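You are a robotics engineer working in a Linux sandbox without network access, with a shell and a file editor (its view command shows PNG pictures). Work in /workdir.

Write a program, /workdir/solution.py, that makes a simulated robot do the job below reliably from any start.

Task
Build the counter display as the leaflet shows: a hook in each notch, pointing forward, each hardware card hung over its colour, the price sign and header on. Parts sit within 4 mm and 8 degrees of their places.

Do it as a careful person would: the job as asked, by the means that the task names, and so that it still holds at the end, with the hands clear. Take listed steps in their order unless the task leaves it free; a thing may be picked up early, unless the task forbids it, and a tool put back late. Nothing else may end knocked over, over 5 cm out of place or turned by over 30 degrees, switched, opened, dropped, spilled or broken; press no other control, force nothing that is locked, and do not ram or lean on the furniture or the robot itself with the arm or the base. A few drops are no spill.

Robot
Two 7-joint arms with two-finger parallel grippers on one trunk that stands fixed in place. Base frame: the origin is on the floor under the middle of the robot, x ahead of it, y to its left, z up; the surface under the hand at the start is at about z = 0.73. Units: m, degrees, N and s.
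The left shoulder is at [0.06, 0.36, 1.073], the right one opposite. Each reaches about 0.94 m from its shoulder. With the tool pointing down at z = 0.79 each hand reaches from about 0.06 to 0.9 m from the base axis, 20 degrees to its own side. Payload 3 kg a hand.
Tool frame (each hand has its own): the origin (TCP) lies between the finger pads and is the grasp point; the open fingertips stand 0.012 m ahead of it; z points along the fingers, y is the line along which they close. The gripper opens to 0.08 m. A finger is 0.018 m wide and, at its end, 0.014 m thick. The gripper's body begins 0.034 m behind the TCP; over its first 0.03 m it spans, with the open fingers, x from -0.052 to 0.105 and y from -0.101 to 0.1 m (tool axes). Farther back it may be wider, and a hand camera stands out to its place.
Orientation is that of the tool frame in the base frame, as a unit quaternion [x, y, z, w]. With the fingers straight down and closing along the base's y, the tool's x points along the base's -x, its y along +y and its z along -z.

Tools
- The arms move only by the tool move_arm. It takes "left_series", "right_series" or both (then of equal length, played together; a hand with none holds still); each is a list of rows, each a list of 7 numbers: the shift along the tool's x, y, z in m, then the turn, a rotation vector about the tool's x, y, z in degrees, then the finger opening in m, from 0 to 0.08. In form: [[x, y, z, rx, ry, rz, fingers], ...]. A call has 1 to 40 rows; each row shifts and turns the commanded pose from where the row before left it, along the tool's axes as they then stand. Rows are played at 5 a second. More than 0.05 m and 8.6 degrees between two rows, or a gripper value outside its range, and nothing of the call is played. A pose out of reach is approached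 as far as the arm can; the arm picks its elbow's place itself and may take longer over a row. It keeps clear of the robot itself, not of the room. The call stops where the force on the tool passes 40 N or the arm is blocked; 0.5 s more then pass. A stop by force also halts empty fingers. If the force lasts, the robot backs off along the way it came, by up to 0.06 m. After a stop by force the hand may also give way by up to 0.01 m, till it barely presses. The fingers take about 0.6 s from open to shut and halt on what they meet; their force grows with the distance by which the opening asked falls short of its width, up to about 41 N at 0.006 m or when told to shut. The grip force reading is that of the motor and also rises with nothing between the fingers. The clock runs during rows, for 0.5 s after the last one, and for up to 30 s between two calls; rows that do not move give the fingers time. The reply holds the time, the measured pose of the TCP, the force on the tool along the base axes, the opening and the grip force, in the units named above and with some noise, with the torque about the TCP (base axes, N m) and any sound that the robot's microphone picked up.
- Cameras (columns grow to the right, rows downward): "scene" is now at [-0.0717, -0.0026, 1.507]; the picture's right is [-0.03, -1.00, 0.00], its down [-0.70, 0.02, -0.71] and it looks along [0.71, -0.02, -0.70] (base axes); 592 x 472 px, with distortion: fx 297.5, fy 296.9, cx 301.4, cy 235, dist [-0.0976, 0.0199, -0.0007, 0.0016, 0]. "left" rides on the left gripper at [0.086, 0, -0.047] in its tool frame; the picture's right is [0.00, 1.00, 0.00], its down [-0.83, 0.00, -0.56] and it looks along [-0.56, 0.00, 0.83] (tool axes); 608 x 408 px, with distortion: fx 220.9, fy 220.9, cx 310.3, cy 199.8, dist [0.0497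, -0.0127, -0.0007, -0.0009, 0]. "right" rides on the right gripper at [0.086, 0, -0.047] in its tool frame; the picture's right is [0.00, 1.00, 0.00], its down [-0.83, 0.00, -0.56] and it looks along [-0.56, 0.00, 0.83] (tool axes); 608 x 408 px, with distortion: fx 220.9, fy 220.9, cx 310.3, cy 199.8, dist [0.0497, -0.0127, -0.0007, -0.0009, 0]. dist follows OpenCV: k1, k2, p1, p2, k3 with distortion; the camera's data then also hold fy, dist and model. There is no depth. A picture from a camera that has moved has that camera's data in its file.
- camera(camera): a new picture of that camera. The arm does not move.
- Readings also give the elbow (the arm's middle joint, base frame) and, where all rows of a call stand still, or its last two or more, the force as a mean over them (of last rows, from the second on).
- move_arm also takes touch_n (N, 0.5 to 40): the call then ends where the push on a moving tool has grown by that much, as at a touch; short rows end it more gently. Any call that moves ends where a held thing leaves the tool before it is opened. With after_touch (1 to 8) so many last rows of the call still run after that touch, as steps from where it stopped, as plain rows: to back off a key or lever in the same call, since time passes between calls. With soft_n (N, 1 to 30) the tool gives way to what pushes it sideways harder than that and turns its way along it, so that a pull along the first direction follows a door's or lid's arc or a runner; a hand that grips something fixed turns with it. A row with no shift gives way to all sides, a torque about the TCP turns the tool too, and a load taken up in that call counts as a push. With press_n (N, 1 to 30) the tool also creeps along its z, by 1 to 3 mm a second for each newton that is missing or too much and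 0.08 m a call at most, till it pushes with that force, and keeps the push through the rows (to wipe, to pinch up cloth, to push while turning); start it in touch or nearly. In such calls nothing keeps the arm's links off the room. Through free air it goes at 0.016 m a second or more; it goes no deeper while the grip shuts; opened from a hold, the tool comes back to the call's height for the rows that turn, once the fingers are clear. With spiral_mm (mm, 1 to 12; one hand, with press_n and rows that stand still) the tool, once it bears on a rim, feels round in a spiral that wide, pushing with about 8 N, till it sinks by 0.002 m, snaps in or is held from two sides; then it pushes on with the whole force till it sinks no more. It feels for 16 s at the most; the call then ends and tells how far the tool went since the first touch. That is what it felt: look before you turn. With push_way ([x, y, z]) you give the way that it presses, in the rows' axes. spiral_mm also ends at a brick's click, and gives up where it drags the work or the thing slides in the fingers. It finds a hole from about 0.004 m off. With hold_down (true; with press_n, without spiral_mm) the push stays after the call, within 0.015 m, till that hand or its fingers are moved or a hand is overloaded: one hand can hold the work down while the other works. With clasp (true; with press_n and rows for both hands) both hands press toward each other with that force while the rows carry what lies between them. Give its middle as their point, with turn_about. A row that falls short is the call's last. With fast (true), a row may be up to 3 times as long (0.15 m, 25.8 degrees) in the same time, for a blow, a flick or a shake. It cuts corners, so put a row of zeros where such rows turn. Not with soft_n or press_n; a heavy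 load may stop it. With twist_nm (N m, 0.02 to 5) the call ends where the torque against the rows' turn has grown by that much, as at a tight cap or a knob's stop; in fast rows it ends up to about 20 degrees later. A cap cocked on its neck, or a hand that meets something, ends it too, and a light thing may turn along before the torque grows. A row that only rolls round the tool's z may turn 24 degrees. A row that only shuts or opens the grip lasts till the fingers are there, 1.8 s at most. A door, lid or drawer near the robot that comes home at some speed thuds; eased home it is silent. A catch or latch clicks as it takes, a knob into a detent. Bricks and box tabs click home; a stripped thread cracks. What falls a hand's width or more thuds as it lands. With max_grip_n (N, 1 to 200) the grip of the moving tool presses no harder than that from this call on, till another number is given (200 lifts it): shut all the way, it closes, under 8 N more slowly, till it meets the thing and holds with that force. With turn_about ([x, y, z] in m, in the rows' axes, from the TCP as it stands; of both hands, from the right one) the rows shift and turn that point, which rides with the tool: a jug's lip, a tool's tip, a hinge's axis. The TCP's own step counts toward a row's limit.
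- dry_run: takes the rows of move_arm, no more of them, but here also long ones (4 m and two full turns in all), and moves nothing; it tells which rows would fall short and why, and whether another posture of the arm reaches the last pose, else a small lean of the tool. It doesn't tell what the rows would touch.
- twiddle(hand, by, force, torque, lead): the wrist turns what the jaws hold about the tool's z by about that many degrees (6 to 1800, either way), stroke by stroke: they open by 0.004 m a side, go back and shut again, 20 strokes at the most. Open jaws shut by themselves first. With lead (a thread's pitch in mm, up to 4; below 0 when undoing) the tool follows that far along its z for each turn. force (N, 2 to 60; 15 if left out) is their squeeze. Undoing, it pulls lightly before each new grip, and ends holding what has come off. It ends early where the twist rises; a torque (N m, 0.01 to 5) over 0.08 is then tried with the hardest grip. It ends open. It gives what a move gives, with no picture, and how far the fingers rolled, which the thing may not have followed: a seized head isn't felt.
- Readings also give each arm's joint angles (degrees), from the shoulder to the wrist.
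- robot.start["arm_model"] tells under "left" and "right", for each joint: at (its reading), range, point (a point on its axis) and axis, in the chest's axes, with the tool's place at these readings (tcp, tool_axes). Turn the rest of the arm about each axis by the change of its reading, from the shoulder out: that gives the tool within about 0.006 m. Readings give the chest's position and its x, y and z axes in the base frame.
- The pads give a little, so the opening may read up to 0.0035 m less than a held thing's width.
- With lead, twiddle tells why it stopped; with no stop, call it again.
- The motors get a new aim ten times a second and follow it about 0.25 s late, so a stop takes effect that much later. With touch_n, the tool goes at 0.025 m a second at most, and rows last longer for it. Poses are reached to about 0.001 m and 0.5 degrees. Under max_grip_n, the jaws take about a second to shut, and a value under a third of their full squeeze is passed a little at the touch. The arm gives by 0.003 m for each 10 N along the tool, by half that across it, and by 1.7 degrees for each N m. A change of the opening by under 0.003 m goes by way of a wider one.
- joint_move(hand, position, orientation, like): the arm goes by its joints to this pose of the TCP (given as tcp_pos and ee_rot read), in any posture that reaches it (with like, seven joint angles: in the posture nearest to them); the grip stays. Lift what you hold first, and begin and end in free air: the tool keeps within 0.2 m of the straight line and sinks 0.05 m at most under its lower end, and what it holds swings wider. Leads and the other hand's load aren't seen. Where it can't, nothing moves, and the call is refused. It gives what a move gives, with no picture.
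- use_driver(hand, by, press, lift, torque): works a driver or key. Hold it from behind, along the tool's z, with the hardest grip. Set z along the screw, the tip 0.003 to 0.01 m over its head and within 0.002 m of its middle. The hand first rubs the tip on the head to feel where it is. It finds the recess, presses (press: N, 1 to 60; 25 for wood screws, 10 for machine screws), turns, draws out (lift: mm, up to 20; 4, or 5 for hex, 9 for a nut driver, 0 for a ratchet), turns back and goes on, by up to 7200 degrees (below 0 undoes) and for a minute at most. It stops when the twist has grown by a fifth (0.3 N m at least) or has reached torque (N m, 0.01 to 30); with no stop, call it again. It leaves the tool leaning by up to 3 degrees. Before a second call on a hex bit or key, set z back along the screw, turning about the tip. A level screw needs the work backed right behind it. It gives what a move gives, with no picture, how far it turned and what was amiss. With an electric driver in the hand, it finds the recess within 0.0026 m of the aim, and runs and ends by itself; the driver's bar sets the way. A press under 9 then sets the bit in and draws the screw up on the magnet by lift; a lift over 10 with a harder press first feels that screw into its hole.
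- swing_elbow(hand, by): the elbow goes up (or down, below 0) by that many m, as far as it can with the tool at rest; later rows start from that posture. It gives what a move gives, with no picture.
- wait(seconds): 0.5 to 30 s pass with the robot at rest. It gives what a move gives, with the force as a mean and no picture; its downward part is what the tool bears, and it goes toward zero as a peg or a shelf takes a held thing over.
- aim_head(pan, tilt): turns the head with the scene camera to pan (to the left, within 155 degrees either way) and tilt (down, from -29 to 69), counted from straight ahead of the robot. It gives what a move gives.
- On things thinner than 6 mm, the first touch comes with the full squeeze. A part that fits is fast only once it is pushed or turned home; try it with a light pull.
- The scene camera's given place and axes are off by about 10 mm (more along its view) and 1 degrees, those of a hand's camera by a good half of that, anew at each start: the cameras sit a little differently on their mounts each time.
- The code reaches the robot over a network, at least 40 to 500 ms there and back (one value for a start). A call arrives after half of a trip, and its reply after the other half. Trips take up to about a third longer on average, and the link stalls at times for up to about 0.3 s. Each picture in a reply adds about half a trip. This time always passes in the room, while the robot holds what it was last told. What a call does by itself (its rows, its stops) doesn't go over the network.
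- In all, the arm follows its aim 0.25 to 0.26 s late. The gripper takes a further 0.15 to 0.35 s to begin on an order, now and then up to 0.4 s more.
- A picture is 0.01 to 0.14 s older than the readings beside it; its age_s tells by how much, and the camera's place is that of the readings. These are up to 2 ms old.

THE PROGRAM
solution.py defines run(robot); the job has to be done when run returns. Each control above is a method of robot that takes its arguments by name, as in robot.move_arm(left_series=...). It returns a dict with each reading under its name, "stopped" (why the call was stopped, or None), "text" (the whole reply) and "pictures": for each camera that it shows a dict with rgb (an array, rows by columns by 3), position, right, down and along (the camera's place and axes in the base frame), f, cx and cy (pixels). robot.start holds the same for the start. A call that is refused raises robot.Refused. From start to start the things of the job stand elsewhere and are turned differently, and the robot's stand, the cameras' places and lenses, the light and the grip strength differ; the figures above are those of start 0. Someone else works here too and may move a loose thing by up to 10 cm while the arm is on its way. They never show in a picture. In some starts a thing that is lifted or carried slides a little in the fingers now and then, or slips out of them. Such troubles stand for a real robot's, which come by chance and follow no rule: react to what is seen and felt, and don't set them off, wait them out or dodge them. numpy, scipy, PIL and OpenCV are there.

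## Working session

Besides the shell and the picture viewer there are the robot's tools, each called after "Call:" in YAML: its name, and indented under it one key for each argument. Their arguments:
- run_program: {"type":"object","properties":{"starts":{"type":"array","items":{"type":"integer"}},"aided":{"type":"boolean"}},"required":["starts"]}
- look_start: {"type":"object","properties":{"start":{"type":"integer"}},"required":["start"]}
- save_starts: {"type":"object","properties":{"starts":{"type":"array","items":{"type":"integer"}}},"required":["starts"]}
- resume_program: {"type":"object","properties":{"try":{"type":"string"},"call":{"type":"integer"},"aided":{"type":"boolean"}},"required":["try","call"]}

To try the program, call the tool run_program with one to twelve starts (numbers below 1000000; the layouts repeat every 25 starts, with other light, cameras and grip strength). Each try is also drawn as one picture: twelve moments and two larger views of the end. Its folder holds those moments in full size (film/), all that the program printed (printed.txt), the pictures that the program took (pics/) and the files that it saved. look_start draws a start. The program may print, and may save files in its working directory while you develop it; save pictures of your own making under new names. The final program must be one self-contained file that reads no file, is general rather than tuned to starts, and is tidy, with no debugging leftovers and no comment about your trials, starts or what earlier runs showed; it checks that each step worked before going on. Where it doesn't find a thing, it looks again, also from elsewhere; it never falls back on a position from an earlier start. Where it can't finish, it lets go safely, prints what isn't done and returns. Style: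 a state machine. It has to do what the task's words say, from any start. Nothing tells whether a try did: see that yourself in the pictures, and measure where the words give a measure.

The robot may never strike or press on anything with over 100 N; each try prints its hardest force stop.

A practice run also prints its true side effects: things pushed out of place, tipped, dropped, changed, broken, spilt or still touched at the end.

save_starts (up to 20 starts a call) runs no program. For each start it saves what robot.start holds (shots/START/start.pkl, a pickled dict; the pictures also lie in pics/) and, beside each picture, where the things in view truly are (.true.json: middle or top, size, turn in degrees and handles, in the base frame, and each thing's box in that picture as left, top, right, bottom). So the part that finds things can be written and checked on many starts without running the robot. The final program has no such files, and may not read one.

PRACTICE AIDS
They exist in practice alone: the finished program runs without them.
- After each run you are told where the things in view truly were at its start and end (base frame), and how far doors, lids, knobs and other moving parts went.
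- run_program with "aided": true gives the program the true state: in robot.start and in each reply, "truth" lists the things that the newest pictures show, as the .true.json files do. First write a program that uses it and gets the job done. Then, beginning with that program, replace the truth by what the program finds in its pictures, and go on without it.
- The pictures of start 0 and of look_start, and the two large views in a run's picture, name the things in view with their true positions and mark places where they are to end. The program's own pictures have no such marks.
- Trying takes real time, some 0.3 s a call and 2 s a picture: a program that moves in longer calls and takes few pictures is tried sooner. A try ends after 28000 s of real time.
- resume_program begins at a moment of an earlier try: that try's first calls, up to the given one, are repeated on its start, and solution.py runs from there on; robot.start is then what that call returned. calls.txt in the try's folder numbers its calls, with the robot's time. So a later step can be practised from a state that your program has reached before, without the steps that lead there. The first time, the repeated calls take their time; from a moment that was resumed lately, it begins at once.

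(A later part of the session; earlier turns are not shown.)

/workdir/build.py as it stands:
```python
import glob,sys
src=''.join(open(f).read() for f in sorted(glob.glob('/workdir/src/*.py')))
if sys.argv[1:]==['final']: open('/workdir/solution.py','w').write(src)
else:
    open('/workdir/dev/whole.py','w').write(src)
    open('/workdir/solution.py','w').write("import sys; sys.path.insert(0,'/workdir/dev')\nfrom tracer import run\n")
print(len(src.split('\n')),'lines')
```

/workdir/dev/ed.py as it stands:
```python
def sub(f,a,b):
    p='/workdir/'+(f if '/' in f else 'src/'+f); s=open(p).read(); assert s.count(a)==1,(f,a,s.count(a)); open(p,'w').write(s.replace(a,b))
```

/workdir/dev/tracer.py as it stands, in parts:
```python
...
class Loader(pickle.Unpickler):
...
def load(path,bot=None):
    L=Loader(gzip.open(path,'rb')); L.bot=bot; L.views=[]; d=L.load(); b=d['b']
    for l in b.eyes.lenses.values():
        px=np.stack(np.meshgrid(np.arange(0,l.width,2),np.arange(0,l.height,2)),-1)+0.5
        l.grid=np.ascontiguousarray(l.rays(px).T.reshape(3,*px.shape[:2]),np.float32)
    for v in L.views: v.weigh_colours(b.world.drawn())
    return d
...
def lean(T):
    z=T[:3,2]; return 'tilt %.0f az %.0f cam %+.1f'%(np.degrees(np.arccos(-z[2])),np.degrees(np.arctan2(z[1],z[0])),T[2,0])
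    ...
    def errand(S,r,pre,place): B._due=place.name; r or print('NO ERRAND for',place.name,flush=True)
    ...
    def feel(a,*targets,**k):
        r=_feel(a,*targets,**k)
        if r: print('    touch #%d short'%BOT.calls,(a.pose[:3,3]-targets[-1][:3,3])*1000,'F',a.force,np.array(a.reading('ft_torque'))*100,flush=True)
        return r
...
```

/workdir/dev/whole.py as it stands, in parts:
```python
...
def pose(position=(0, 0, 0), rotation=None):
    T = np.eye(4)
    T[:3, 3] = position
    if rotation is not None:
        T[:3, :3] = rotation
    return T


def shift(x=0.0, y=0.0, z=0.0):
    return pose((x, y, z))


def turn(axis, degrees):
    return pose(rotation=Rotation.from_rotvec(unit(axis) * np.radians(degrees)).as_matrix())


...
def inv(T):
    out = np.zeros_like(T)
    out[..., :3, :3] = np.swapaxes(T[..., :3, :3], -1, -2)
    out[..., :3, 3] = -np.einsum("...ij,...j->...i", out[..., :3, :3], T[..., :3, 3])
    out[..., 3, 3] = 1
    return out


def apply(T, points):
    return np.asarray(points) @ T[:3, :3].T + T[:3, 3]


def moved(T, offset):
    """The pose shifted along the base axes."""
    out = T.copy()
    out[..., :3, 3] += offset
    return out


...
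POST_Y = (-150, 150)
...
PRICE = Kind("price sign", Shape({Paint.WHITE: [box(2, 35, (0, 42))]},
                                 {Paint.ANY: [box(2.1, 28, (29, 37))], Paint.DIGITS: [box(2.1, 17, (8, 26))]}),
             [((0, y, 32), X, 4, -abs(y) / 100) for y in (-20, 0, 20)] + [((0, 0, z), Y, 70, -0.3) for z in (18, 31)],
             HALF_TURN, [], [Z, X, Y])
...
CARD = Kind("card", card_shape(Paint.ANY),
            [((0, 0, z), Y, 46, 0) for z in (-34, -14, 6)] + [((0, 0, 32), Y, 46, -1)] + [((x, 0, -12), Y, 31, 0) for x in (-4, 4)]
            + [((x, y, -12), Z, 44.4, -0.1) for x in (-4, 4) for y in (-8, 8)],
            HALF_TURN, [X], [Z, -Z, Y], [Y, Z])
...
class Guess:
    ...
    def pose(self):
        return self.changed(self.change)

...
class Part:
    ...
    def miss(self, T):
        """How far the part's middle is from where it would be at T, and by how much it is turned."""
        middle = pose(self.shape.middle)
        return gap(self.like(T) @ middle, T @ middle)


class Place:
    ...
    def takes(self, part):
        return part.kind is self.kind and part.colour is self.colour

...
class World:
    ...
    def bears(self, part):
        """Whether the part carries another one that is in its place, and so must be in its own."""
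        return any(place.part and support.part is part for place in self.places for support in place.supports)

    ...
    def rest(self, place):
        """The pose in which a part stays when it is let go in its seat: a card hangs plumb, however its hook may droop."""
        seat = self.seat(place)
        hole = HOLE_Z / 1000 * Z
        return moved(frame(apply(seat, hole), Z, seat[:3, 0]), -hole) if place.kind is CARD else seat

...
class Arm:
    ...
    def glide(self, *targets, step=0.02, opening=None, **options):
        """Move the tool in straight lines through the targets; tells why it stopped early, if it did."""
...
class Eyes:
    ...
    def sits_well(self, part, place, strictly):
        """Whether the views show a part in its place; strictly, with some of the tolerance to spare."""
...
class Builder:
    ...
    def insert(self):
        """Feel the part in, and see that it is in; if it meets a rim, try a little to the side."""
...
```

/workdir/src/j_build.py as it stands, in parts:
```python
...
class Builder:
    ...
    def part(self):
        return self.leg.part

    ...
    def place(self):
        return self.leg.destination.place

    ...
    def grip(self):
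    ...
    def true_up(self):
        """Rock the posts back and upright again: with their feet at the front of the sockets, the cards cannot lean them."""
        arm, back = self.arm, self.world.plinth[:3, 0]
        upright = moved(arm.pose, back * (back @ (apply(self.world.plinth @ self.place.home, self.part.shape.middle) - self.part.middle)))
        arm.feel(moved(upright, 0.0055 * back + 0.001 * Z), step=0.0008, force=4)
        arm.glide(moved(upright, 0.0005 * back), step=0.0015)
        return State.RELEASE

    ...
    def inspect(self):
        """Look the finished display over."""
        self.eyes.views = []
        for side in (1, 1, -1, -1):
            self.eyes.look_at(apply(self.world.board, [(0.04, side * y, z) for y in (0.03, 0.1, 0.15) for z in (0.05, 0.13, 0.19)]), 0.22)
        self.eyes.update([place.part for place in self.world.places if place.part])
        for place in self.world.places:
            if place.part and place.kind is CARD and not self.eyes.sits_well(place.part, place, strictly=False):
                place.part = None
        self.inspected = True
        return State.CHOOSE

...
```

```bash
cd /workdir; cat > dev/ends2.py <<'E'
import sys,glob,os
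sys.path.insert(0,'/workdir/dev')
from tracer import *
class L(Loader):
    def persistent_load(s,p): return None if p[0]=='view' else Loader.persistent_load(s,p)
for d in sorted(sys.argv[1:]):
    print(d); last=None
    for f in sorted(glob.glob(d+'/state*_choose.pk')+glob.glob(d+'/state*_true_up.pk')+glob.glob(d+'/state*_finish.pk')):
        l=L(gzip.open(f,'rb')); l.views=[]; D=l.load(); t=D['truth']
        seen={}
        for x in t: seen[(x['name'],round(x['centre'][1],2))]=x
        s='; '.join('%s %.1f t%s'%(x['name'].split()[-1 if 'display' in x['name'] else 0][:4],1000*x['centre'][0],x['tilt']) for k,x in sorted(seen.items()) if any(w in x['name'] for w in('post','crossbar','header')) and abs(x['centre'][0]-.81)<.01 and x['centre'][2]>.84)
        n=sum(1 for p in D['b'].world.places if p.part)
        if s!=last and n>=3: print('  ',os.path.basename(f)[5:-3],n,s)
        last=s
E
python dev/ends2.py runs/017_start102 runs/017_start118 runs/017_start116 runs/016_start111; grep -n "true_up" -A3 runs/017_start102/printed.txt | cut -c1-100; sed -n '/^82[0-6] /p' runs/017_start102/moves.txt | cut -c1-170
```

```text
runs/016_start111
   0277_true_up 3 cros 810.0 t0; post 810.0 t0; post 810.0 t0
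   0692_choose 9 cros 809.0 t4; post 810.0 t0; post 809.0 t0
   0731_choose 10 cros 808.0 t4; post 809.0 t1; post 809.0 t1
   0812_choose 12 cros 808.0 t5; post 809.0 t1; post 809.0 t1
   0851_true_up 12 cros 810.0 t0; post 810.0 t0; post 810.0 t0; head 810.0 t0
   0857_choose 13 cros 809.0 t2; post 810.0 t0; post 810.0 t0; head 808.0 t2
runs/017_start102
   0237_true_up 3 cros 810.0 t0; post 810.0 t0; post 810.0 t0
   0243_choose 4 cros 811.0 t0; post 810.0 t0; post 810.0 t0
   0566_choose 9 cros 810.0 t0; post 810.0 t0; post 810.0 t0
   0680_choose 10 cros 809.0 t4; post 809.0 t0; post 809.0 t0
   0773_choose 12 cros 808.0 t4; post 809.0 t1; post 809.0 t1
   0821_true_up 12 cros 811.0 t0; post 810.0 t0; post 811.0 t1; head 811.0 t0
   0831_choose 13 cros 808.0 t4; post 809.0 t1; post 809.0 t1; head 806.0 t4
runs/017_start116
   0303_true_up 3 cros 809.0 t0; post 810.0 t0; post 810.0 t0
   0309_choose 4 cros 810.0 t0; post 810.0 t0; post 810.0 t0
   0615_choose 10 cros 809.0 t4; post 809.0 t0; post 809.0 t0
   0696_choose 12 cros 809.0 t4; post 809.0 t0; post 809.0 t1
   0728_true_up 12 cros 811.0 t0; post 810.0 t0; post 810.0 t0; head 811.0 t0
   0734_choose 13 cros 809.0 t4; post 809.0 t0; post 809.0 t1; head 807.0 t4
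runs/017_start118
   0282_true_up 3 cros 811.0 t0; post 810.0 t0; post 810.0 t0
   0288_choose 4 cros 810.0 t0; post 810.0 t0; post 810.0 t0
   0716_choose 10 cros 809.0 t4; post 809.0 t0; post 810.0 t0
   0797_choose 12 cros 809.0 t4; post 809.0 t0; post 809.0 t0
   0831_true_up 12 cros 810.0 t1; post 809.0 t0; post 809.0 t0; head 809.0 t0
   0837_choose 13 cros 808.0 t4; post 809.0 t1; post 809.0 t1; head 806.0 t4
93:  true_up #237 t=384
94-    touch #238 short [-4.3  0.  -0.5] F [-2.4 -0.2  0.4] [-10.   8.  12.]
95-  verify #241 t=393
96-    follow #243 crossbar 2v trust 2.2 g/a 3.5 a 14732 e 0.71/2570 d 0.2 moved 0.9 0.2 err [ 0.3 -
--
398:  true_up #821 t=1241
399-  verify #825 t=1251
400-    follow #827 header 2v trust 2.2 g/a 3.1 a 16828 e 0.71/1485 d 0.6 moved 3.2 3.9 err [1.  0.3
401-    gauge 2v seat [-1.6  0.8  0.2  0.  -0.  -0.4] part-seat [-2.6 -1.2  1.3 -0.1 -3.9  0.5] d 0.
822 t1245 move_arm right 7 [ 813.5 -244.3  984.7] F [-0.8, 0.0, 0.7] [-0.13, 0.1, 0.23] w 5.7  
823 t1246 move_arm right 4 [ 809.  -244.9  984.3] F [0.3, 1.0, 1.8] [-0.25, -0.03, 0.07] w 5.7  
824 t1248 move_arm right 1 [ 809.1 -244.9  983.3] F [-0.1, 0.0, 0.0] [0.05, 0.0, -0.01] w 13.8  
825 t1251 move_arm right 12 [ 808.5 -287.6 1026. ] F [-0.7, 0.3, 1.2] [-0.02, -0.01, -0.02] w 13.8  
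```

```bash
cd /workdir; cat src/g_arm.py
```

```text
# ---------------------------------------------------------------- moving the arms

class Rig:
    """The robot with its latest readings."""

    def __init__(self, robot, world):
        self.robot, self.world, self.readings = robot, world, robot.start
        self.arms = [Arm(self, "left"), Arm(self, "right")]
        self.arms[0].other, self.arms[1].other = self.arms[::-1]

    def ask(self, control, **arguments):
        """Run one control and tell why it stopped early, if it did."""
        try:
            self.readings = getattr(self.robot, control)(**arguments)
        except self.robot.Refused as refusal:
            raise Trouble(f"{control} was refused: {refusal}") from None
        return self.readings["stopped"]


class Arm:
    """One arm. `aim` is the commanded pose; `load` is the part that it holds, and `grip` tells how."""

    def __init__(self, rig, side):
        self.rig, self.world, self.side, self.other = rig, rig.world, side, None
        start = rig.readings
        self.chain = Chain(start["arm_model"][side], pose(start["chest position"], np.array(start["chest axes"]).T))
        self.outward = -self.chain.inward * Y
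        self.aim, self.opening = self.pose, float(np.clip(self.width, 0, 0.08))
        self.load = self.grip = None
        parked = frame(self.chain.shoulder + (0.36, 0, -0.02) + 0.12 * self.outward, -Z, -X)
        self.parked = self.chain.solve(parked, self.chain.seeds(parked[None])[0, :1], 100)[0][0]

    def reading(self, name):
        return self.rig.readings[f"{self.side}_{name}"]

    @property
    def pose(self):
        return pose(self.reading("tcp_pos"), Rotation.from_quat(self.reading("ee_rot")).as_matrix())

    @property
    def posture(self):
        return np.radians(self.reading("joint angles"))

    @property
    def width(self):
        return self.reading("grip_width")

    @property
    def force(self):
        return np.array(self.reading("ft_force"))

    def hand(self):
        """The hand and what it holds, in the tool frame."""
        if self.load is None:
            return hand_boxes(self.width)
        return hand_boxes(self.width) + self.load.shape.solid.carried(inv(self.grip.poses[0]))

    def links(self, posture=None):
        centres = self.chain.balls((self.posture if posture is None else posture)[None])[0]
        return Boxes([pose(c) for c in centres], np.outer(self.chain.ball_radii, np.ones(3)) * 0.9, Paint.ROBOT)

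    def body(self):
        return self.links() + hand_boxes(self.width).carried(self.pose)

    def link_room(self, Q, obstacles):
        centres = self.chain.balls(Q)
        return ((obstacles + ROBOT_STAND).distance(centres.reshape(-1, 3)).reshape(len(Q), -1) - self.chain.ball_radii).min(1)

    def room(self, Q, obstacles):
        """Least gap between the arm, with its load, and the obstacles in each posture."""
        return np.minimum(self.link_room(Q, obstacles), self.hand().gaps(self.chain.tool(Q), obstacles, 0.04))

    def reach(self, paths, obstacles, start=None):
        """For each path of tool poses, the best postures to follow it with and their cost (infinite if none)."""
        if start is None:
            seeds = self.chain.seeds(paths[:, 0])
            seeds = np.concatenate([seeds, np.tile(self.posture, (len(paths), 1, 1))], 1)
        else:
            seeds = np.tile(start, (len(paths), 1, 1))
        count = seeds.shape[1]
        Q = np.repeat(seeds.reshape(-1, 1, 7), paths.shape[1], 1)
        cost = np.zeros(len(Q))
        live = np.arange(len(Q))
        for k in range(paths.shape[1]):
            if not len(live):
                break
            before = Q[live, max(k - 1, 0)]
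            Q[live, k], good = self.chain.solve(paths[live // count, k], before)
            if k or start is not None:
                good &= np.abs(Q[live, k] - before).max(1) < np.radians(50)
            room = self.link_room(Q[live, k], obstacles)
            cost[live] = np.maximum(cost[live], self.chain.strain(Q[live, k]) + np.maximum(0.03 - room, 0) * 30)
            live = live[good & (room > 0.006)]
        cost = np.where(np.isin(np.arange(len(Q)), live), cost, np.inf) + 0.1 * np.abs(Q[:, 0] - self.posture).max(1)
        best = cost.reshape(-1, count).argmin(1) + count * np.arange(len(paths))
        return Q[best], cost[best]

    def vias(self, posture):
        """Postures some way up, back or to the side from this one."""
        T = self.chain.tool(posture[None])[0]
        home = unit((self.chain.shoulder - T[:3, 3]) * (1, 1, 0))
        offsets = [rise * Z + pull * home + side * np.cross(Z, home)
                   for rise, pull in ((0.06, 0), (0.12, 0), (0.12, 0.05), (0.2, 0.02), (0.2, 0.12), (0.03, 0.12), (0.3, 0.2))
                   for side in (0, -0.07, 0.07)] + [-0.08 * T[:3, 2], 0.06 * (Z - T[:3, 2])]
        postures, good = self.chain.solve(np.array([moved(T, offset) for offset in offsets]), np.tile(posture, (len(offsets), 1)))
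        return postures[good]

    def route(self, goal):
        """Postures that lead to the goal with room to spare, if there are any."""
        if np.abs(goal - self.posture).max() < np.radians(0.3):
            return []
        obstacles = self.world.obstacles(self.load) + self.other.body()
        ends = np.array([self.posture, goal])
        end_points, end_room = self.chain.tool(ends)[:, :3, 3], self.room(ends, obstacles)
        middle = ends.mean(0) * (1, 0, 1, 0, 1, 1, 1) + np.radians([[0, a, 0, b, 0, 0, 0] for a, b in ((0, 100), (15, 85))])
        nodes = np.vstack([ends, *map(self.vias, ends), middle, self.parked])
        lengths = np.abs(nodes[:, None] - nodes) @ (0.8, 0.8, 0.5, 0.6, 0.3, 0.3, 0.2)

        def toll(a, b):
            """Nothing for a stretch with ample room, more for a tight one; less room will do near the ends."""
            Q = np.linspace(nodes[a], nodes[b], 3 + int(lengths[a, b] / 0.015))
            away = np.linalg.norm(self.chain.tool(Q)[:, None, :3, 3] - end_points, axis=2)
            room, least = self.room(Q, obstacles), np.minimum(0.7 * end_room, end_room - 0.001)
            return next((cost for cost, growth, ample in ((0, 0.2, 0.03), (0.5, 0.04, 0.014))
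                         if (room > np.minimum((least + growth * away).min(1), ample)).all()), np.inf)

        costs, tried = lengths + 0.3, set()
        while True:
            total, onward = dijkstra(costs, indices=1, return_predecessors=True)
            if np.isinf(total[0]):
                return None
            way = [0]
            while way[-1] != 1:
                way.append(onward[way[-1]])
            untried = [(a, b) for a, b in zip(way, way[1:]) if {(a, b), (b, a)}.isdisjoint(tried)]
            if not untried:
                return nodes[way[1:]]
            a, b = min(untried, key=min)
            tried.add((a, b))
            costs[[a, b], [b, a]] += toll(a, b)

    def follow(self, way):
        """Go through the postures; with a load in short stretches, as the robot may pick a way of its own for long ones."""
        for posture in way:
            poses = self.chain.tool(np.linspace(self.posture, posture, 9))
            turning = sum(gap(a, b)[1] for a, b in zip(poses, poses[1:])) if self.load else 0
            for stop in np.linspace(self.posture, posture, 2 + int(turning / 65))[1:]:
                self.swing(stop)

    def travel(self, goal):
        """Go to a posture by the joints, round all that is known to stand in the way."""
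        way = self.route(goal)
        if way is None:
            raise Trouble(f"the {self.side} arm finds no free way")
        self.follow(way)

    def swing(self, posture):
        """Move straight by the joints; where the robot will not, go by halves and in the end by rows."""
        start = self.posture
        poses = self.chain.tool(np.linspace(start, posture, 9))
        points, target = poses[:, :3, 3], poses[-1]
        bulge = np.linalg.norm(points - np.linspace(points[0], points[-1], 9), axis=1).max()
        try:
            if bulge > 0.15 or points[:, 2].min() < points[[0, -1], 2].min() - 0.035:
                raise Trouble("the way bends too much for one move")
            stopped = self.rig.ask("joint_move", hand=self.side, position=target[:3, 3].tolist(),
                                   orientation=Rotation.from_matrix(target[:3, :3]).as_quat().tolist(),
                                   like=np.degrees(posture).tolist())
        except Trouble:
            if np.abs(posture - start).max() > np.radians(30):
                self.swing((start + posture) / 2)
                return self.swing(posture)
            stopped = self.glide(*poses[2::2])
        else:
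            self.arrive(target, stopped)
        if stopped or gap(self.pose, target)[0] > 0.01:
            raise Trouble(f"the {self.side} arm was stopped on its way: {stopped}")

    def parked_now(self):
        return np.abs(self.parked - self.posture).max() < np.radians(8)

    def park(self):
        if not self.parked_now():
            self.travel(self.parked)

    def arrive(self, target, stopped):
        """Keep track of the commanded pose and of the load after a move."""
        distance, degrees = gap(self.pose, target)
        self.aim = self.pose if stopped or distance > 0.004 or degrees > 2 else target
        if self.load is not None:
            self.load.pose = self.pose @ inv(self.grip.poses[0])
            if self.width < min(0.4 * self.grip.widths[0], self.grip.widths[0] - PAD_GIVE) or "left the tool" in (stopped or ""):
                self.note_slip()

    def note_slip(self):
        lost, self.load = self.load, None
        self.world.lose(lost)
        raise Trouble(f"the {lost.name} has slipped out of the {self.side} hand")

    def glide(self, *targets, step=0.02, opening=None, **options):
        """Move the tool in straight lines through the targets; tells why it stopped early, if it did."""
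        self.opening = self.opening if opening is None else float(min(opening, 0.08))
        poses = [self.aim]
        for target in targets:
            distance, degrees = gap(poses[-1], target)
            count = int(max(1, np.ceil(distance / step), np.ceil(degrees / 6)))
            poses += [between(poses[-1], target, (k + 1) / count) for k in range(count)]
        for first in range(0, len(poses) - 1, 40):
            stretch = poses[first:first + 41]
            steps = [untwist(inv(a) @ b) for a, b in zip(stretch, stretch[1:])]
            rows = [[*v[:3].tolist(), *np.degrees(v[3:]).tolist(), self.opening] for v in steps]
            stopped = self.rig.ask("move_arm", **{f"{self.side}_series": rows}, **options)
            self.arrive(stretch[-1], stopped)
            if stopped:
                return stopped
        return None

    def settle(self, target, within=0.0003):
        """Take out what is left of the tool's lag behind a pose in free air."""
        for _ in range(3):
            distance, degrees = gap(self.pose, target)
            if distance < within and degrees < 0.25:
                break
            self.glide(self.aim @ inv(self.pose) @ target)

    def feel(self, *targets, step=0.004, force=5):
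        """Move so that the tool truly passes through the targets, and end at a touch; tells whether it touched."""
        lag = self.aim @ inv(self.pose)
        return bool(self.glide(*[lag @ target for target in targets], step=step, touch_n=force))

    def fingers(self, opening):
        if abs(min(opening, 0.08) - self.opening) > 5e-4:
            self.glide(self.aim, opening=opening)

    def withdraw(self, distance):
        return distance > 0 and self.feel(self.pose @ shift(z=-distance), step=0.005, force=8)

    def hold(self, part, grip, tool):
        """Note that the fingers hold a part, with the tool at this pose in its frame."""
        self.load, part.pose = part, self.pose @ inv(tool)
        self.grip = grip.but(poses=tool[None], spans=grip.widths)

    def release(self):
        self.load = None
        self.fingers(self.grip.widths[0] + 2 * FINGER_SPARE)
```

```bash
cd /workdir; cat src/a_geom.py | sed -n 1,140p; cat src/h_plan.py
```

```text
import copy
import enum
import functools
import itertools

import cv2
import numpy as np
from scipy.optimize import least_squares
from scipy.sparse.csgraph import dijkstra
from scipy.spatial import ConvexHull
from scipy.spatial.transform import Rotation

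X, Y, Z = np.eye(3)


# ---------------------------------------------------------------- rigid motions

def unit(v):
    v = np.asarray(v, float)
    return v / np.maximum(np.linalg.norm(v, axis=-1, keepdims=True), 1e-12)


def pose(position=(0, 0, 0), rotation=None):
    T = np.eye(4)
    T[:3, 3] = position
    if rotation is not None:
        T[:3, :3] = rotation
    return T


def shift(x=0.0, y=0.0, z=0.0):
    return pose((x, y, z))


def turn(axis, degrees):
    return pose(rotation=Rotation.from_rotvec(unit(axis) * np.radians(degrees)).as_matrix())


def twist(v):
    """Pose from a shift and a rotation vector, or a stack of them."""
    T = np.tile(np.eye(4), v.shape[:-1] + (1, 1))
    T[..., :3, :3], T[..., :3, 3] = Rotation.from_rotvec(v[..., 3:]).as_matrix(), v[..., :3]
    return T


def spread_of(shifts, turns):
    """Sizes of a twist, from mm and degrees."""
    return np.r_[np.ones(3) * shifts / 1000, np.radians(np.ones(3) * turns)]


def untwist(T):
    return np.r_[T[:3, 3], Rotation.from_matrix(T[:3, :3]).as_rotvec()]


def inv(T):
    out = np.zeros_like(T)
    out[..., :3, :3] = np.swapaxes(T[..., :3, :3], -1, -2)
    out[..., :3, 3] = -np.einsum("...ij,...j->...i", out[..., :3, :3], T[..., :3, 3])
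    out[..., 3, 3] = 1
    return out


def apply(T, points):
    return np.asarray(points) @ T[:3, :3].T + T[:3, 3]


def moved(T, offset):
    """The pose shifted along the base axes."""
    out = T.copy()
    out[..., :3, 3] += offset
    return out


def gap(A, B):
    """Distance (m) and angle (degrees) between two poses."""
    cosine = (np.trace(A[:3, :3].T @ B[:3, :3]) - 1) / 2
    return float(np.linalg.norm(A[:3, 3] - B[:3, 3])), float(np.degrees(np.arccos(np.clip(cosine, -1, 1))))


def within(miss, distance, degrees):
    return miss[0] <= distance and miss[1] <= degrees


def between(A, B, share):
    rotation = Rotation.from_matrix(A[:3, :3].T @ B[:3, :3]).as_rotvec()
    return pose(A[:3, 3] + share * (B[:3, 3] - A[:3, 3]),
                A[:3, :3] @ Rotation.from_rotvec(rotation * share).as_matrix())


def angle(a, b):
    return float(np.degrees(np.arccos(np.clip(unit(a) @ unit(b), -1, 1))))


def frame(position, z, x):
    """Pose with the given z axis whose x axis is as near as possible to x."""
    z = unit(z)
    x = unit(np.asarray(x, float) - z * (z @ x))
    return pose(position, np.column_stack([x, np.cross(z, x), z]))


def cross(a, b):
    return np.stack([a[..., 1] * b[..., 2] - a[..., 2] * b[..., 1],
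                     a[..., 2] * b[..., 0] - a[..., 0] * b[..., 2],
                     a[..., 0] * b[..., 1] - a[..., 1] * b[..., 0]], -1)


def rotation_vectors(R):
    """Rotation vectors of a stack of rotation matrices."""
    v = 0.5 * np.stack([R[:, 2, 1] - R[:, 1, 2], R[:, 0, 2] - R[:, 2, 0], R[:, 1, 0] - R[:, 0, 1]], -1)
    sine = np.linalg.norm(v, axis=1)
    cosine = (np.trace(R, axis1=1, axis2=2) - 1) / 2
    return v * (np.arctan2(sine, cosine) / np.maximum(sine, 1e-9))[:, None]



# ---------------------------------------------------------------- choosing grips and stations

SPOTS = np.array([shift(x, y) @ turn(Z, degrees) for x in np.arange(-0.15, 0.05, 0.015)
                  for y in np.arange(-0.4, 0.41, 0.025) for degrees in range(0, 360, 30)])


class Site:
    """Where a part is taken from or brought to; `way` lists the offsets by which it leaves that pose."""

    def __init__(self, T, way=(0.05 * Z,), place=None):
        self.pose, self.way, self.place = T, np.array(way, float), place

    def paths(self, grips):
        """Tool poses for each grip: drawn back, at the part, then along its way out."""
        at = self.pose @ grips
        return np.stack([at @ shift(z=-STANDOFF), at] + [moved(at, offset) for offset in self.way], 1)


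def sites_at(world, place):
    """The sites of a place, one for each way round that its part fits."""
    seat = world.seat(place) @ shift(z=place.drop)
    return [Site(seat @ twin, (place.way - place.drop * Z) @ seat[:3, :3].T, place) for twin in place.kind.twins]


def site_of(world, part):
    """A part's present site: it leaves upward, unless it is a card that hangs on a hook."""
    place = world.hanger(part)
    if not place:
        return Site(part.pose)
    seat, hole = world.seat(place), HOLE_Z / 1000 * Z
    way = apply(seat, place.way + hole) - apply(part.pose, hole)
    return Site(part.pose, [offset for offset in way if offset @ seat[:3, 0] < 0.002] or way[-1:])


class Leg:
    """One transfer by one arm: its grip, its destination and its postures there."""

    def __init__(self, part, arm, grip, destination, postures, score):
        self.part, self.arm, self.grip = part, arm, grip
        self.destination, self.postures, self.score = destination, postures, score


def families(grips):
    """A number for each way of facing the part and place along it."""
    keys = np.c_[np.round(grips.takes[:, :3, :3].reshape(-1, 9) * 20), np.round(grips.points / 0.03)]
    return np.unique(keys + 0.0, axis=0, return_inverse=True)[1].ravel()


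def distinct(grips, scores, most):
    """Indices of the best grips, with only one of each family."""
    order = np.argsort(-scores)[:np.isfinite(scores).sum()]
    return order[np.sort(np.unique(families(grips.only(order)), return_index=True)[1])][:most] if len(order) else order


class Planner:
    """Finds a grip that suits both ends of a transfer, if need be with the part set down between."""

    def __init__(self, rig, part, things=None):
        self.rig, self.world, self.part, self.kind = rig, rig.world, part, part.kind
        self.ground, self.things = self.world.ground(), self.world.things(part) if things is None else things
        self.obstacles = self.ground + self.things
        self.sources = functools.cache(self.sources)

    def rate(self, arm, grips, site):
        """How well each grip suits a site, before the arm's postures are known."""
        scores = arm.chain.ease(site.paths(grips.poses)).min(1)
        if site.place:
            scores[~grips.firm] = -np.inf
        live = np.flatnonzero(np.isfinite(scores))
        clear = grips.only(live).gaps(site.pose, self.ground, 0.002) > GRAZE
        scores[live[~clear]] = -np.inf
        live = live[clear]
        room = grips.only(live).gaps(site.pose, self.things, 0.005)
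        for offset, share in itertools.product(site.way, (0.3, 0.65, 1)):
            room = np.minimum(room, grips.only(live).gaps(moved(site.pose, share * offset), self.things, 0.005, 0))
        scores[live] += np.where(room > GRAZE, (room - 0.005) * 100, -np.inf)
        return scores

    def feasible(self, arm, grips, scores, site):
        """Indices of the rated grips that the arm has postures for, and their scores less the cost of these."""
        chosen = distinct(grips, scores, 60)
        if not len(chosen):
            return chosen, np.zeros(0)
        family = families(grips)
        costs = np.full(family.max() + 1, np.inf)
        costs[family[chosen]] = arm.reach(site.paths(grips.poses[chosen]), self.obstacles)[1]
        scores = scores - costs[family]
        return np.flatnonzero(np.isfinite(scores)), scores[np.isfinite(scores)]

    def askew(self):
        """Grips at a finer choice of leans, with the open fingers askew to the part, which may turn into line as they shut."""
        T, solid, grips = self.part.pose, self.kind.shape.solid, self.kind.grips
        grips = grips.only((np.abs((T @ grips.poses)[:, 2, 1]) < 0.7) & ((T @ grips.poses)[:, 2, 2] < 0.1))
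        found = grips.only([])
        for pitch, upright, degrees in itertools.product((0, -5, 5), (True, False), (0, -11, 11, -22, 22, -33, 33, -42, 42)):
            if not degrees and not upright:
                continue
            poses = grips.turned(grips.poses[:, :3, 1], pitch) @ grips.poses
            axes = T[2, :3] if upright else unit(np.cross(T[2, :3], poses[:, :3, 1]))
            skew = grips.but(poses=poses, takes=grips.turned(axes, degrees) @ poses, margins=grips.margins * 0.4,
                             merits=grips.merits - 1 - abs(degrees) / 20, firm=grips.firm & False)
            skew = skew.only(np.isfinite([arm.chain.ease(T @ skew.takes) for arm in self.rig.arms]).any(0))
            skew = skew.only(skew.taking().gaps(T, self.obstacles, 0.002, 0) > 0)
            for width in np.unique(skew.widths):
                these = skew.only(skew.widths == width)
                for pad in (0, 4):
                    these = these.only(finger_boxes(width - 0.005).only([pad]).gaps(these.takes, solid, 0.001) < -0.002)
                turned = T @ these.takes @ inv(these.poses)
                these = these.only((solid.gaps(turned, self.things, 0.001) > -0.002)
                                   & (self.world.sunk(self.kind.shape, turned) < 0.007))
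                for span in np.arange(width + 0.002, 0.073, 0.004):
                    these = these.but(spans=np.full(len(these), span))
                    clear = hand_boxes(span + 0.003, STANDOFF, 0.004).gaps(these.takes, solid, 0.001) > 0
                    found, these = found + these.only(clear), these.only(~clear)
        return found

    def pinned(self, things):
        """Whether one of the things lies on the part or hangs on its rod."""
        if self.world.hanger(self.part):
            return False
        solid = self.part.shape.solid
        poses = np.array([moved(self.part.pose, rise * Z) for rise in np.linspace(0, 0.05, 25)])
        gaps = solid.gaps(poses, things, 0.001)
        return gaps.min() < min(gaps[0], 0) - 0.0025 or solid.only(solid.paints == Paint.STEEL).gaps(poses[:1], things, 0)[0] < -0.007

    def sources(self, askew=False):
        """For each arm that holds the part or can take it: its grips and their scores."""
        for arm in self.rig.arms:
            if arm.load is self.part:
                return [(arm, arm.grip, np.zeros(1))]
        site, found = site_of(self.world, self.part), []
        if self.pinned(self.things):
            return []
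        grips = self.askew() if askew else self.kind.grips
        misses = sum(np.abs(grips.takes[:, :3, :3] - miss[:3, :3]).max((1, 2)) < 0.3 for miss in self.part.misses)
        merits = np.where(misses < 3, grips.merits - 1.5 * misses, -np.inf)
        for arm in self.rig.arms:
            good, scores = self.feasible(arm, grips.taking(), self.rate(arm, grips.taking(), site) + merits, site)
            if len(good):
                found.append((arm, grips.only(good), scores))
        return found

    def any_sources(self):
        return self.sources(False) or self.sources(True)

    def endings(self, sites):
        """For each arm and each site, the grips with which it can bring the part there, and their scores."""
        grips, found = self.kind.grips, []
        for arm, site in itertools.product(self.rig.arms, sites):
            good, scores = self.feasible(arm, grips, self.rate(arm, grips, site) + grips.merits, site)
            if len(good):
                found.append((arm, grips.only(good), scores))
        return found

    def direct(self, sources, sites):
        """The best leg from the sources straight to one of the sites."""
        legs = []
        for (arm, grips, scores), site in itertools.product(sources, sites):
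            scores = scores + self.rate(arm, grips, site)
            chosen = distinct(grips, scores, 12)
            if len(chosen):
                bring, costs = arm.reach(site.paths(grips.poses[chosen]), self.obstacles)
                legs += [Leg(self.part, arm, grips.only([k]), site, postures, scores[k] - cost)
                         for k, postures, cost in zip(chosen, bring, costs) if np.isfinite(cost)]
        return max(legs, key=lambda leg: leg.score, default=None)

    def spots(self, shunned, rest):
        """Free places on the board to set the part down in one way, and their merits."""
        shape, board = self.kind.shape, self.world.board
        poses = SPOTS @ rest
        corners = poses[:, :2, :3] @ shape.corners.T + poses[:, :2, 3:]
        poses = board @ poses[(np.abs(corners).max(2) < BOARD.high[:2] - 0.006).all(1)]
        room = Boxes([pose(shape.middle)], [(shape.high - shape.low) / 2]).gaps(poses, self.things + shunned, 0.05)
        middles = poses[:, :3, :3] @ shape.middle + poses[:, :3, 3]
        merits = room * 15 - np.abs(middles[:, 1] - board[1, 3]) - np.linalg.norm(middles - self.part.middle, axis=1)
        return poses[room > 0.008], merits[room > 0.008]

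    def promise(self, options, poses):
        """A quick guess at how well the best of the grips suits each pose; all these rest in the same way."""
        best = np.full(len(poses), -np.inf)
        for arm, grips, scores in options if len(poses) else ():
            chosen = distinct(grips, np.where(grips.gaps(poses[0], self.ground, 0.002) > GRAZE, scores, -np.inf), 30)
            if len(chosen):
                best = np.maximum(best, (arm.chain.ease(poses[:, None] @ grips.poses[chosen]) + scores[chosen]).max(1))
        return best

    def by_stop(self, sources, endings, layings, stations, later, shunned):
        """A leg to a station, or to a spot on the board, from which one of the endings can take the part on.

        layings: pairs of a way to rest and the way in which the part is set down for it
        later: a planner for things as they will stand by then"""
        spots = [(poses, poses @ inv(rest) @ laid, merits)
                 for rest, laid in layings for poses, merits in [later.spots(self.things + shunned, rest)]]
        promise = np.concatenate([self.promise(sources, laid) + self.promise(endings, poses) for poses, laid, _ in spots])
        poses, laid, merits = map(np.concatenate, zip(*spots))
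        order = np.argsort(-(merits + promise))[:np.isfinite(promise).sum()]
        order = order[np.unique(np.geomspace(1, len(order), 200).astype(int)) - 1] if len(order) else order
        stops = [(site, site, 1) for site in stations] + [(Site(laid[k], [0.04 * Z]), Site(poses[k]), merits[k]) for k in order]
        found = []
        for end, start, merit in stops:
            suits = all(any(np.isfinite(planner.rate(arm, grips, site)).any() for arm, grips, _ in options)
                        for planner, options, site in ((later, endings, start), (self, sources, end)))
            first = suits and self.direct(sources, [end])
            second = first and later.direct(endings, [start])
            if second:
                first.score += second.score + merit
                found.append(first)
            if len(found) >= 8:
                break
        return max(found, key=lambda leg: leg.score, default=None)

    def aside(self, endings, stations=(), later=None, shunned=Boxes()):
        """A leg to a stop from which one of the endings can take the part on, or else any firm grip."""
        firm = self.kind.grips.only(self.kind.grips.firm)
        for takers, askew, layings in itertools.product((endings, [(arm, firm, firm.merits) for arm in self.rig.arms]), (False, True),
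                                                        ([(rest, rest) for rest in self.kind.stable], self.kind.tipped)):
            if takers and layings and self.sources(askew):
                leg = self.by_stop(self.sources(askew), takers, layings, stations, later or self, shunned)
                if leg:
                    return leg
        return None

    def onward(self, site):
        """A leg that brings the held part to the site; a spot on the board may be missed by a little in height."""
        sites = [site] if site.place else [Site(moved(site.pose, rise * Z), site.way) for rise in (0, 0.003, 0.006)]
        return next(filter(None, (self.direct(self.sources(), [site]) for site in sites)), None)

    def anywhere(self):
        """A leg that lays the held part on a free spot: in a stable way if the hand allows, or else tilted as it is now."""
        (arm, grip, _), = self.sources()
        stable = itertools.product((0, 0.003, 0.006, 0.012), self.kind.stable)
        for rise, rest in (*stable, *itertools.product((0, 0.01, 0.025), [self.kind.resting(self.part.pose[2, :3])])):
            poses, merits = self.spots(Boxes(), rest)
            poses = moved(poses, rise * Z)
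            merits = merits + arm.chain.ease(poses @ grip.poses[0]) - [gap(T, self.part.pose)[1] / 100 for T in poses]
            legs = (self.direct(self.sources(), [Site(T, [0.04 * Z])]) for T in poses[np.argsort(-merits)[:20]])
            leg = next(filter(None, legs), None)
            if leg:
                return leg
        return None

    def dragged(self):
        """A leg that only draws the part a little way toward the robot, with the shut fingertips pressed on it."""
        part, leans = self.part, list(itertools.product(range(0, 70, 10), range(0, 360, 20), range(0, 360, 90)))
        top = apply(part.pose, part.shape.corners)[:, 2].max()
        for degrees in (0, -30, 30, -60, 60, -90, 90):
            way = apply(turn(Z, degrees), -0.035 * self.world.board[:3, 0])
            if part.shape.solid.gaps(moved(part.pose, way + 0.003 * Z)[None], self.things, 0.001)[0] < 0:
                continue
            tip = inv(part.pose) @ shift(*(part.middle + 0.15 * way)[:2], top + 0.008)
            poses = np.array([tip @ turn(Z, heading) @ turn(Y, 180 - lean) @ turn(Z, roll) @ shift(z=-0.012)
                              for lean, heading, roll in leans])
            nought = np.zeros(len(poses))
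            tips = Grips(poses=poses, widths=nought, takes=poses, spans=nought, merits=nought, points=0 * poses[:, :3, 3],
                         firm=nought > 0, margins=nought + 0.015)
            leg = self.direct([(arm, tips, nought) for arm in self.rig.arms], [Site(part.pose, [way - 0.01 * Z])])
            if leg:
                return leg
        return None


class Strategy:
    """Decides which part to move next and where to: first those that the display would shut in, then the next in order.

    It answers with errands: a function that plans a leg from where the part is, and the leg that it gives now."""

    def __init__(self, rig):
        self.rig, self.world = rig, rig.world
        self.verdicts, self.slack = {}, 0.0

    def planner(self, part):
        """A planner for things as they stand; the hand may push loose parts aside by the slack."""
        loose = self.world.loose(part)
        small = [other for other in loose if other.kind in (HOOK, CARD)]
        return Planner(self.rig, part, sum((other.solid.grown(-self.slack) for other in small), self.world.things(part, *small)))

    def alone(self, part, filled=()):
        """A planner for the part with all loose parts gone and these places filled."""
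        built = [place.kind.shape.solid.carried(self.world.board @ place.home).grown(0.003) for place in filled if not place.part]
        return Planner(self.rig, part, sum(built, self.world.things(part, *self.world.loose())))

    def at_its_turn(self, part):
        places = self.world.places
        return self.alone(part, places[:max(k for k, place in enumerate(places) if place.takes(part))])

    def places_for(self, part):
        return [place for place in self.world.places if place.takes(part) and not place.part]

    def endangered(self, part):
        """Whether the part will be out of reach when its turn has come."""
        T, verdict = self.verdicts.get(part, (None, None))
        if T is None or part.miss(T)[0] > 0.003 or part.miss(T)[1] > 3:
            verdict = not self.at_its_turn(part).sources()
            self.verdicts[part] = part.pose, verdict
        return verdict

    def in_the_way(self, place, part):
        """The loose parts that lie where this one has to pass into the place."""
        poses = sites_at(self.world, place)[0].paths(np.eye(4)[None])[0, 1:]
        return [other for other in self.world.loose(part) if part.shape.solid.gaps(poses, other.solid, 0.002).min() < 0]

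    def send(self, part, place):
        """The next leg on a part's way to a place, if need be by way of a like place or of the board."""
        planner, sites = self.planner(part), sites_at(self.world, place)
        leg = planner.direct(planner.any_sources(), sites)
        endings = not leg and planner.any_sources() and planner.endings(sites)
        if endings:
            leg = planner.aside(endings, [site for other in self.places_for(part) if other is not place and part.kind is POST
                                          and not self.in_the_way(other, part) for site in sites_at(self.world, other)])
        return leg

    def clear(self, part, shunned=Boxes()):
        """The next leg on a part's way to a spot where it can be had at its turn."""
        planner, later = self.planner(part), self.at_its_turn(part)
        sites = [site for place in self.places_for(part)[:1] for site in sites_at(self.world, place)]
        return planner.any_sources() and planner.aside(later.endings(sites), (), later, shunned)

    def hindrances(self, part, T, options):
        """For a few of the grips on the part at T: the loose parts in the hand's way, and the room that it needs."""
        found = []
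        for _, grips, scores in options:
            for k in distinct(grips, scores, 30):
                hand = hand_boxes(grips.spans[k] + 2 * FINGER_SPARE, STANDOFF, 0.005).carried(T @ grips.takes[k])
                hand += hand.carried(shift(z=0.04))
                others = [other for other in self.world.loose(part) if hand.gaps(np.eye(4)[None], other.solid, 0.002)[0] < 0.001]
                found.append((len(others) - 0.1 * scores[k], others, hand))
        return [(others, hand) for _, others, hand in sorted(found, key=lambda option: option[0])]

    def unblock(self, part, hindrances, place, depth=2):
        """An errand that takes one of the hindrances out of the way; `place` is the one that is due."""
        tried = set()
        for others, hand in hindrances:
            for other in others:
                if other not in tried:
                    tried.add(other)
                    plans = [functools.partial(self.clear, other, hand.grown(0.01))]
                    if place.takes(other) and self.alone(part, [place]).any_sources():
                        plans.insert(0, functools.partial(self.send, other, place))
                    errand = first_of(plans) or depth and self.uncover(other, place, depth - 1)
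                    if errand:
                        return errand
        return None

    def uncover(self, part, place, depth=2):
        """An errand that helps the hand to get at the part."""
        planner = self.planner(part)
        lying_on = [other for other in self.world.loose(part) if planner.pinned(other.solid)]
        if lying_on:
            return self.unblock(part, [(lying_on, part.solid.grown(0.05))], place, depth)
        if not planner.any_sources():
            return self.unblock(part, self.hindrances(part, part.pose, self.alone(part).any_sources()), place, depth)
        return None

    def rescue(self, place):
        """An errand that gets a part away from where it would be out of reach later."""
        errands = (first_of([functools.partial(self.clear, part)]) or self.uncover(part, place)
                   for part in self.world.loose() if not place.takes(part) and self.endangered(part))
        return next(filter(None, errands), None)

    def fill(self, place):
        """An errand that brings a part nearer to the place."""
        later = self.world.places[self.world.places.index(place):]
        parts = self.world.loose() + [other.part for other in later if other.part and other.kind is POST]
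        parts = [part for part in parts if place.takes(part)]
        for part in parts:
            intruders = [other for other in self.in_the_way(place, part) if other not in parts]
            if intruders:
                return self.unblock(part, [(intruders, Boxes())], place)
        parts = [part for part in parts if not self.in_the_way(place, part)]
        errands = [first_of([functools.partial(self.send, part, place)]) for part in parts]
        if any(errands):
            return max(filter(None, errands), key=lambda errand: errand[1].score + 10 * (errand[1].destination.place is place))
        site = sites_at(self.world, place)[0]
        errands = (self.uncover(part, place)
                   or self.unblock(part, self.hindrances(part, site.pose, self.alone(part).endings([site])), place)
                   for part in parts)
        return next(filter(None, errands), None)

    def errand(self, place):
        """What to do next while this place is due."""
        for step in (self.rescue, self.fill):
            for self.slack in (0.0, 0.003, 0.007):
                errand = step(place)
                if errand:
                    return errand
        return None

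    def last_resort(self, place):
        """A leg that drags a part for this place away from where it lies and no grip suits it."""
        legs = (self.planner(part).dragged() for part in self.world.loose()
                if place.takes(part) and part.middle[2] < self.world.board[2, 3] + 0.04 and not self.planner(part).any_sources())
        return next(filter(None, legs), None)


def first_of(plans):
    """The first plan that yields a leg, and that leg."""
    for plan in plans:
        leg = plan()
        if leg:
            return plan, leg
    return None
```

```bash
cd /workdir/dev; cat > e1.py <<'E'
from ed import sub
sub('j_build.py','''        """Rock the posts back and upright again: with their feet at the front of the sockets, the cards cannot lean them."""
        arm, back = self.arm, self.world.plinth[:3, 0]
        upright = moved(arm.pose, back * (back @ (apply(self.world.plinth @ self.place.home, self.part.shape.middle) - self.part.middle)))
        arm.feel(moved(upright, 0.0055 * back + 0.001 * Z), step=0.0008, force=4)
        arm.glide(moved(upright, 0.0005 * back), step=0.0015)
''','''        """Rock both posts back and upright again: with their feet at the front of the sockets, the cards cannot lean them."""
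        arm, home = self.arm, self.world.plinth @ self.place.home
        back, side = home[:3, 0], 1 if apply(inv(home), arm.pose[:3, 3])[1] > 0 else -1
        upright = moved(arm.pose, back * (back @ (apply(home, self.part.shape.middle) - self.part.middle)))
        arm.feel(moved(upright, 0.008 * back + 0.001 * Z), step=0.0008, force=6)
        nearer_post = home @ shift(y=side * POST_Y[1] / 1000)
        arm.glide(nearer_post @ turn(Z, 0.6 * side) @ inv(nearer_post) @ arm.aim, step=0.0008)
        arm.glide(moved(upright, 0.002 * back), step=0.001)
''')
sub('j_build.py','''        """Look the finished display over."""''','''        """Look the finished display over; a part that has been put out of true is fitted anew, unless it carries another."""''')
sub('j_build.py','''            if place.part and place.kind is CARD and not self.eyes.sits_well(place.part, place, strictly=False):
                place.part = None
''','''            part, strictly = place.part, place.kind is PRICE and place.tries < 3
            if part and not self.world.bears(part) and not self.eyes.sits_well(part, place, strictly):
                print(f"the {part.name} sits badly and is taken again")
                place.part = None
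''')
E
python e1.py; cd ..; python build.py; grep -c REFUSED runs/017_start102/moves.txt runs/017_start106/moves.txt runs/017_start118/moves.txt; sed -n 818,824p runs/017_start102/calls.txt | cut -c1-150
cat > dev/t_price.py <<'E'
import sys; sys.path.insert(0,'/workdir/dev')
from tracer import *
d=load('/workdir/runs/017_start106/state0833_finish.pk'); b=d['b']; w=b.world
pl=[p for p in w.places if p.kind is PRICE][0]
print(b.eyes.sits_well(pl.part,pl,True), pl.part.miss(w.rest(pl)))
pl.part=None
t=time.time(); e=b.strategy.errand(pl); print(time.time()-t)
if e:
    l=e[1]; print(l.arm.side,l.grip.widths,lean(l.part.pose@l.grip.takes[0]),l.destination.place and l.destination.place.name, l.part.name)
E
python dev/t_price.py
```

```text
2756 lines
runs/017_start102/moves.txt:0
runs/017_start106/moves.txt:0
runs/017_start118/moves.txt:0
818 1236.0 s move_arm
819 1240.9 s move_arm
820 1241.0 s camera
821 1241.2 s camera
822 1244.9 s move_arm
823 1246.3 s move_arm
824 1247.8 s move_arm
False (0.0026392720308338895, 7.601097840432129)
0.33981966972351074
left [0.1] tilt 67 az -0 cam +0.9 price sign price sign
```

```bash
cd /workdir; echo /workdir/runs/017_start102/state0821_true_up.pk > dev/resume.txt
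```

```text
(no output)
```

Call:
resume_program:
  try: "runs/017_start102"
  call: 821
  aided: true

```text
start 102: the program ran to its end; ended at 1277 s after 21 calls; force stops 0; side effects: none; picture: runs/018_start102/film.png
truly, at the start (base frame, m): display post middle [0.825, 0.11, 0.835], turned -90.0 degrees; display post middle [0.825, 0.19, 0.835], turned -90.0 degrees; display crossbar middle [0.689, -0.23, 0.759], turned 89.0 degrees; display hook middle [0.752, 0.163, 0.752], turned -147.0 degrees; display hook middle [0.592, 0.164, 0.752], turned 30.0 degrees; display hook middle [0.884, 0.246, 0.76], turned -66.0 degrees; display hook middle [0.62, 0.273, 0.752], turned -96.0 degrees; red hardware card middle [0.846, -0.149, 0.762], turned -73.0 degrees; yellow hardware card middle [0.665, -0.548, 0.747], turned 170.0 degrees; blue hardware card middle [0.57, -0.456, 0.747], turned -8.0 degrees; green hardware card middle [0.728, -0.448, 0.75], turned -75.0 degrees; price sign middle [0.625, -0.43, 0.761], turned -90.0 degrees; header sign middle [0.6, -0.13, 0.773], turned -90.0 degrees; counter display board middle [0.725, -0.13, 0.746], turned -90.0 degrees; display plinth middle [0.787, -0.13, 0.766], turned -90.0 degrees
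truly, at the end (base frame, m): display post middle [0.809, -0.28, 0.852], turned -90.0 degrees; display post middle [0.809, 0.02, 0.852], turned -90.0 degrees; display crossbar middle [0.808, -0.13, 0.919], turned 90.0 degrees; display hook middle [0.779, -0.096, 0.915], turned -90.0 degrees; display hook middle [0.779, -0.232, 0.915], turned -90.0 degrees; display hook middle [0.779, -0.028, 0.915], turned -90.0 degrees; display hook middle [0.779, -0.164, 0.915], turned -90.0 degrees; red hardware card middle [0.772, -0.028, 0.869], turned 91.0 degrees; yellow hardware card middle [0.774, -0.096, 0.87], turned 90.0 degrees; blue hardware card middle [0.775, -0.164, 0.87], turned 91.0 degrees; green hardware card middle [0.773, -0.232, 0.869], turned 91.0 degrees; price sign middle [0.748, -0.131, 0.777], turned -90.0 degrees; header sign middle [0.807, -0.131, 0.959], turned -90.0 degrees
  true_up #0 t=0
  verify #5 t=1252
    follow #7 header 2v trust 2.1 g/a 3.2 a 17054 e 0.70/1490 d 0.6 moved 2.8 3.6 err [ 0.7 -0.1  1.8] (yaw -90.0 tilt 4)
    gauge 2v seat [-1.2  0.6  0.2  0.  -0.  -0.4] part-seat [-2.4 -1.2  1.4 -0.1 -3.9  0.5] d 0.5 err [ 0.6 -0.   1.8] (yaw -90.0 tilt 4)
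    gauge 3v seat [-1.1  0.5  0.3  0.  -0.  -0.6] part-seat [-2.4 -1.1  1.2 -0.1 -3.9  0.6] d 0.4 err [0.7 0.  1.6] (yaw -90.0 tilt 4)
  inspect #11 t=1258
    follow #20 red card 4v trust 2.1 g/a 1.8 a 4893 e 0.62/1260 d 0.6 moved 2.0 1.1 err [ 0.9 -1.6  2.7] (yaw 91.0 tilt 2)
    gauge 4v seat [ 0.4 -0.4 -0.   0.   0.  -0. ] part-seat [-1.3 -0.5  0.3  0.1  2.   0.2] d 0.6 err [ 0.3 -0.4  0.5] (yaw -90.0 tilt 0)
    gauge 4v seat [ 3.7 -0.3 -1.3  0.4 -6.9 -0.2] part-seat [-4.7 -0.3  0.1 -0.4  4.9  1. ] d 0.4 err [ 1.1 -1.   2. ] (yaw 91.0 tilt 2)
    gauge 4v seat [ 3.8  0.3 -1.6  0.3 -7.  -0.2] part-seat [-2.8 -0.3  0.3 -1.1  5.3  0.9] d 0.4 err [ 1.1 -0.3  1.2] (yaw 90.0 tilt 2)
    gauge 4v seat [ 3.1  0.1 -1.1  0.8 -6.2 -0.3] part-seat [-1.8 -0.8 -0.3 -0.9  4.4  0.7] d 0.4 err [ 0.6 -1.1  1.2] (yaw 91.0 tilt 2)
    gauge 4v seat [ 4.4 -0.6 -2.  -0.5 -7.7 -0.5] part-seat [-4.1 -0.1  0.6  1.8  6.   1.3] d 0.4 err [ 1.5 -1.   1.9] (yaw 91.0 tilt 2)
    gauge 4v seat [-2.1  0.2  0.1  0.  -0.  -0.4] part-seat [-1.7 -1.5  1.3  0.1 -3.5  0.5] d 0.4 err [ 0.4 -0.7  1.6] (yaw -90.0 tilt 4)
  finish #20 t=1271
The display is built.
end t=1276 real 45 cpu 5 mem 200 calls 21 pics 7 troubles 3
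```

```bash
cd /workdir; cat runs/018_start102/moves.txt | head -6 | cut -c1-170; python dev/ends2.py runs/018_start102
```

```text
1 t1244 move_arm right 10 [ 815.2 -244.4  984.6] F [-3.9, 0.7, -0.1] [-0.13, 0.15, 0.19] w 5.9  
2 t1245 move_arm right 1 [ 815.3 -244.4  984.6] F [-3.4, 1.1, -0.4] [-0.24, 0.24, 0.35] w 5.9  
3 t1247 move_arm right 7 [ 810.3 -244.4  984.4] F [-0.5, 0.2, 0.0] [-0.13, 0.01, 0.06] w 5.9  
4 t1248 move_arm right 1 [ 810.3 -244.5  984.2] F [-0.5, -0.4, 0.4] [-0.02, 0.02, 0.0] w 13.7  
5 t1252 move_arm right 13 [ 810.2 -286.8 1026.3] F [-0.9, 0.6, 0.4] [0.0, -0.01, 0.01] w 13.7  
8 t1255 joint_move left  [ 419.9  480.2 1053.5] F [-0.6, 0.1, -0.2] [0.01, 0.04, -0.01] w 39.0  
runs/018_start102Traceback (most recent call last):
  File "/workdir/dev/ends2.py", line 11, in <module>
    for x in t: seen[(x['name'],round(x['centre'][1],2))]=x
             ^
TypeError: 'NoneType' object is not iterable
```

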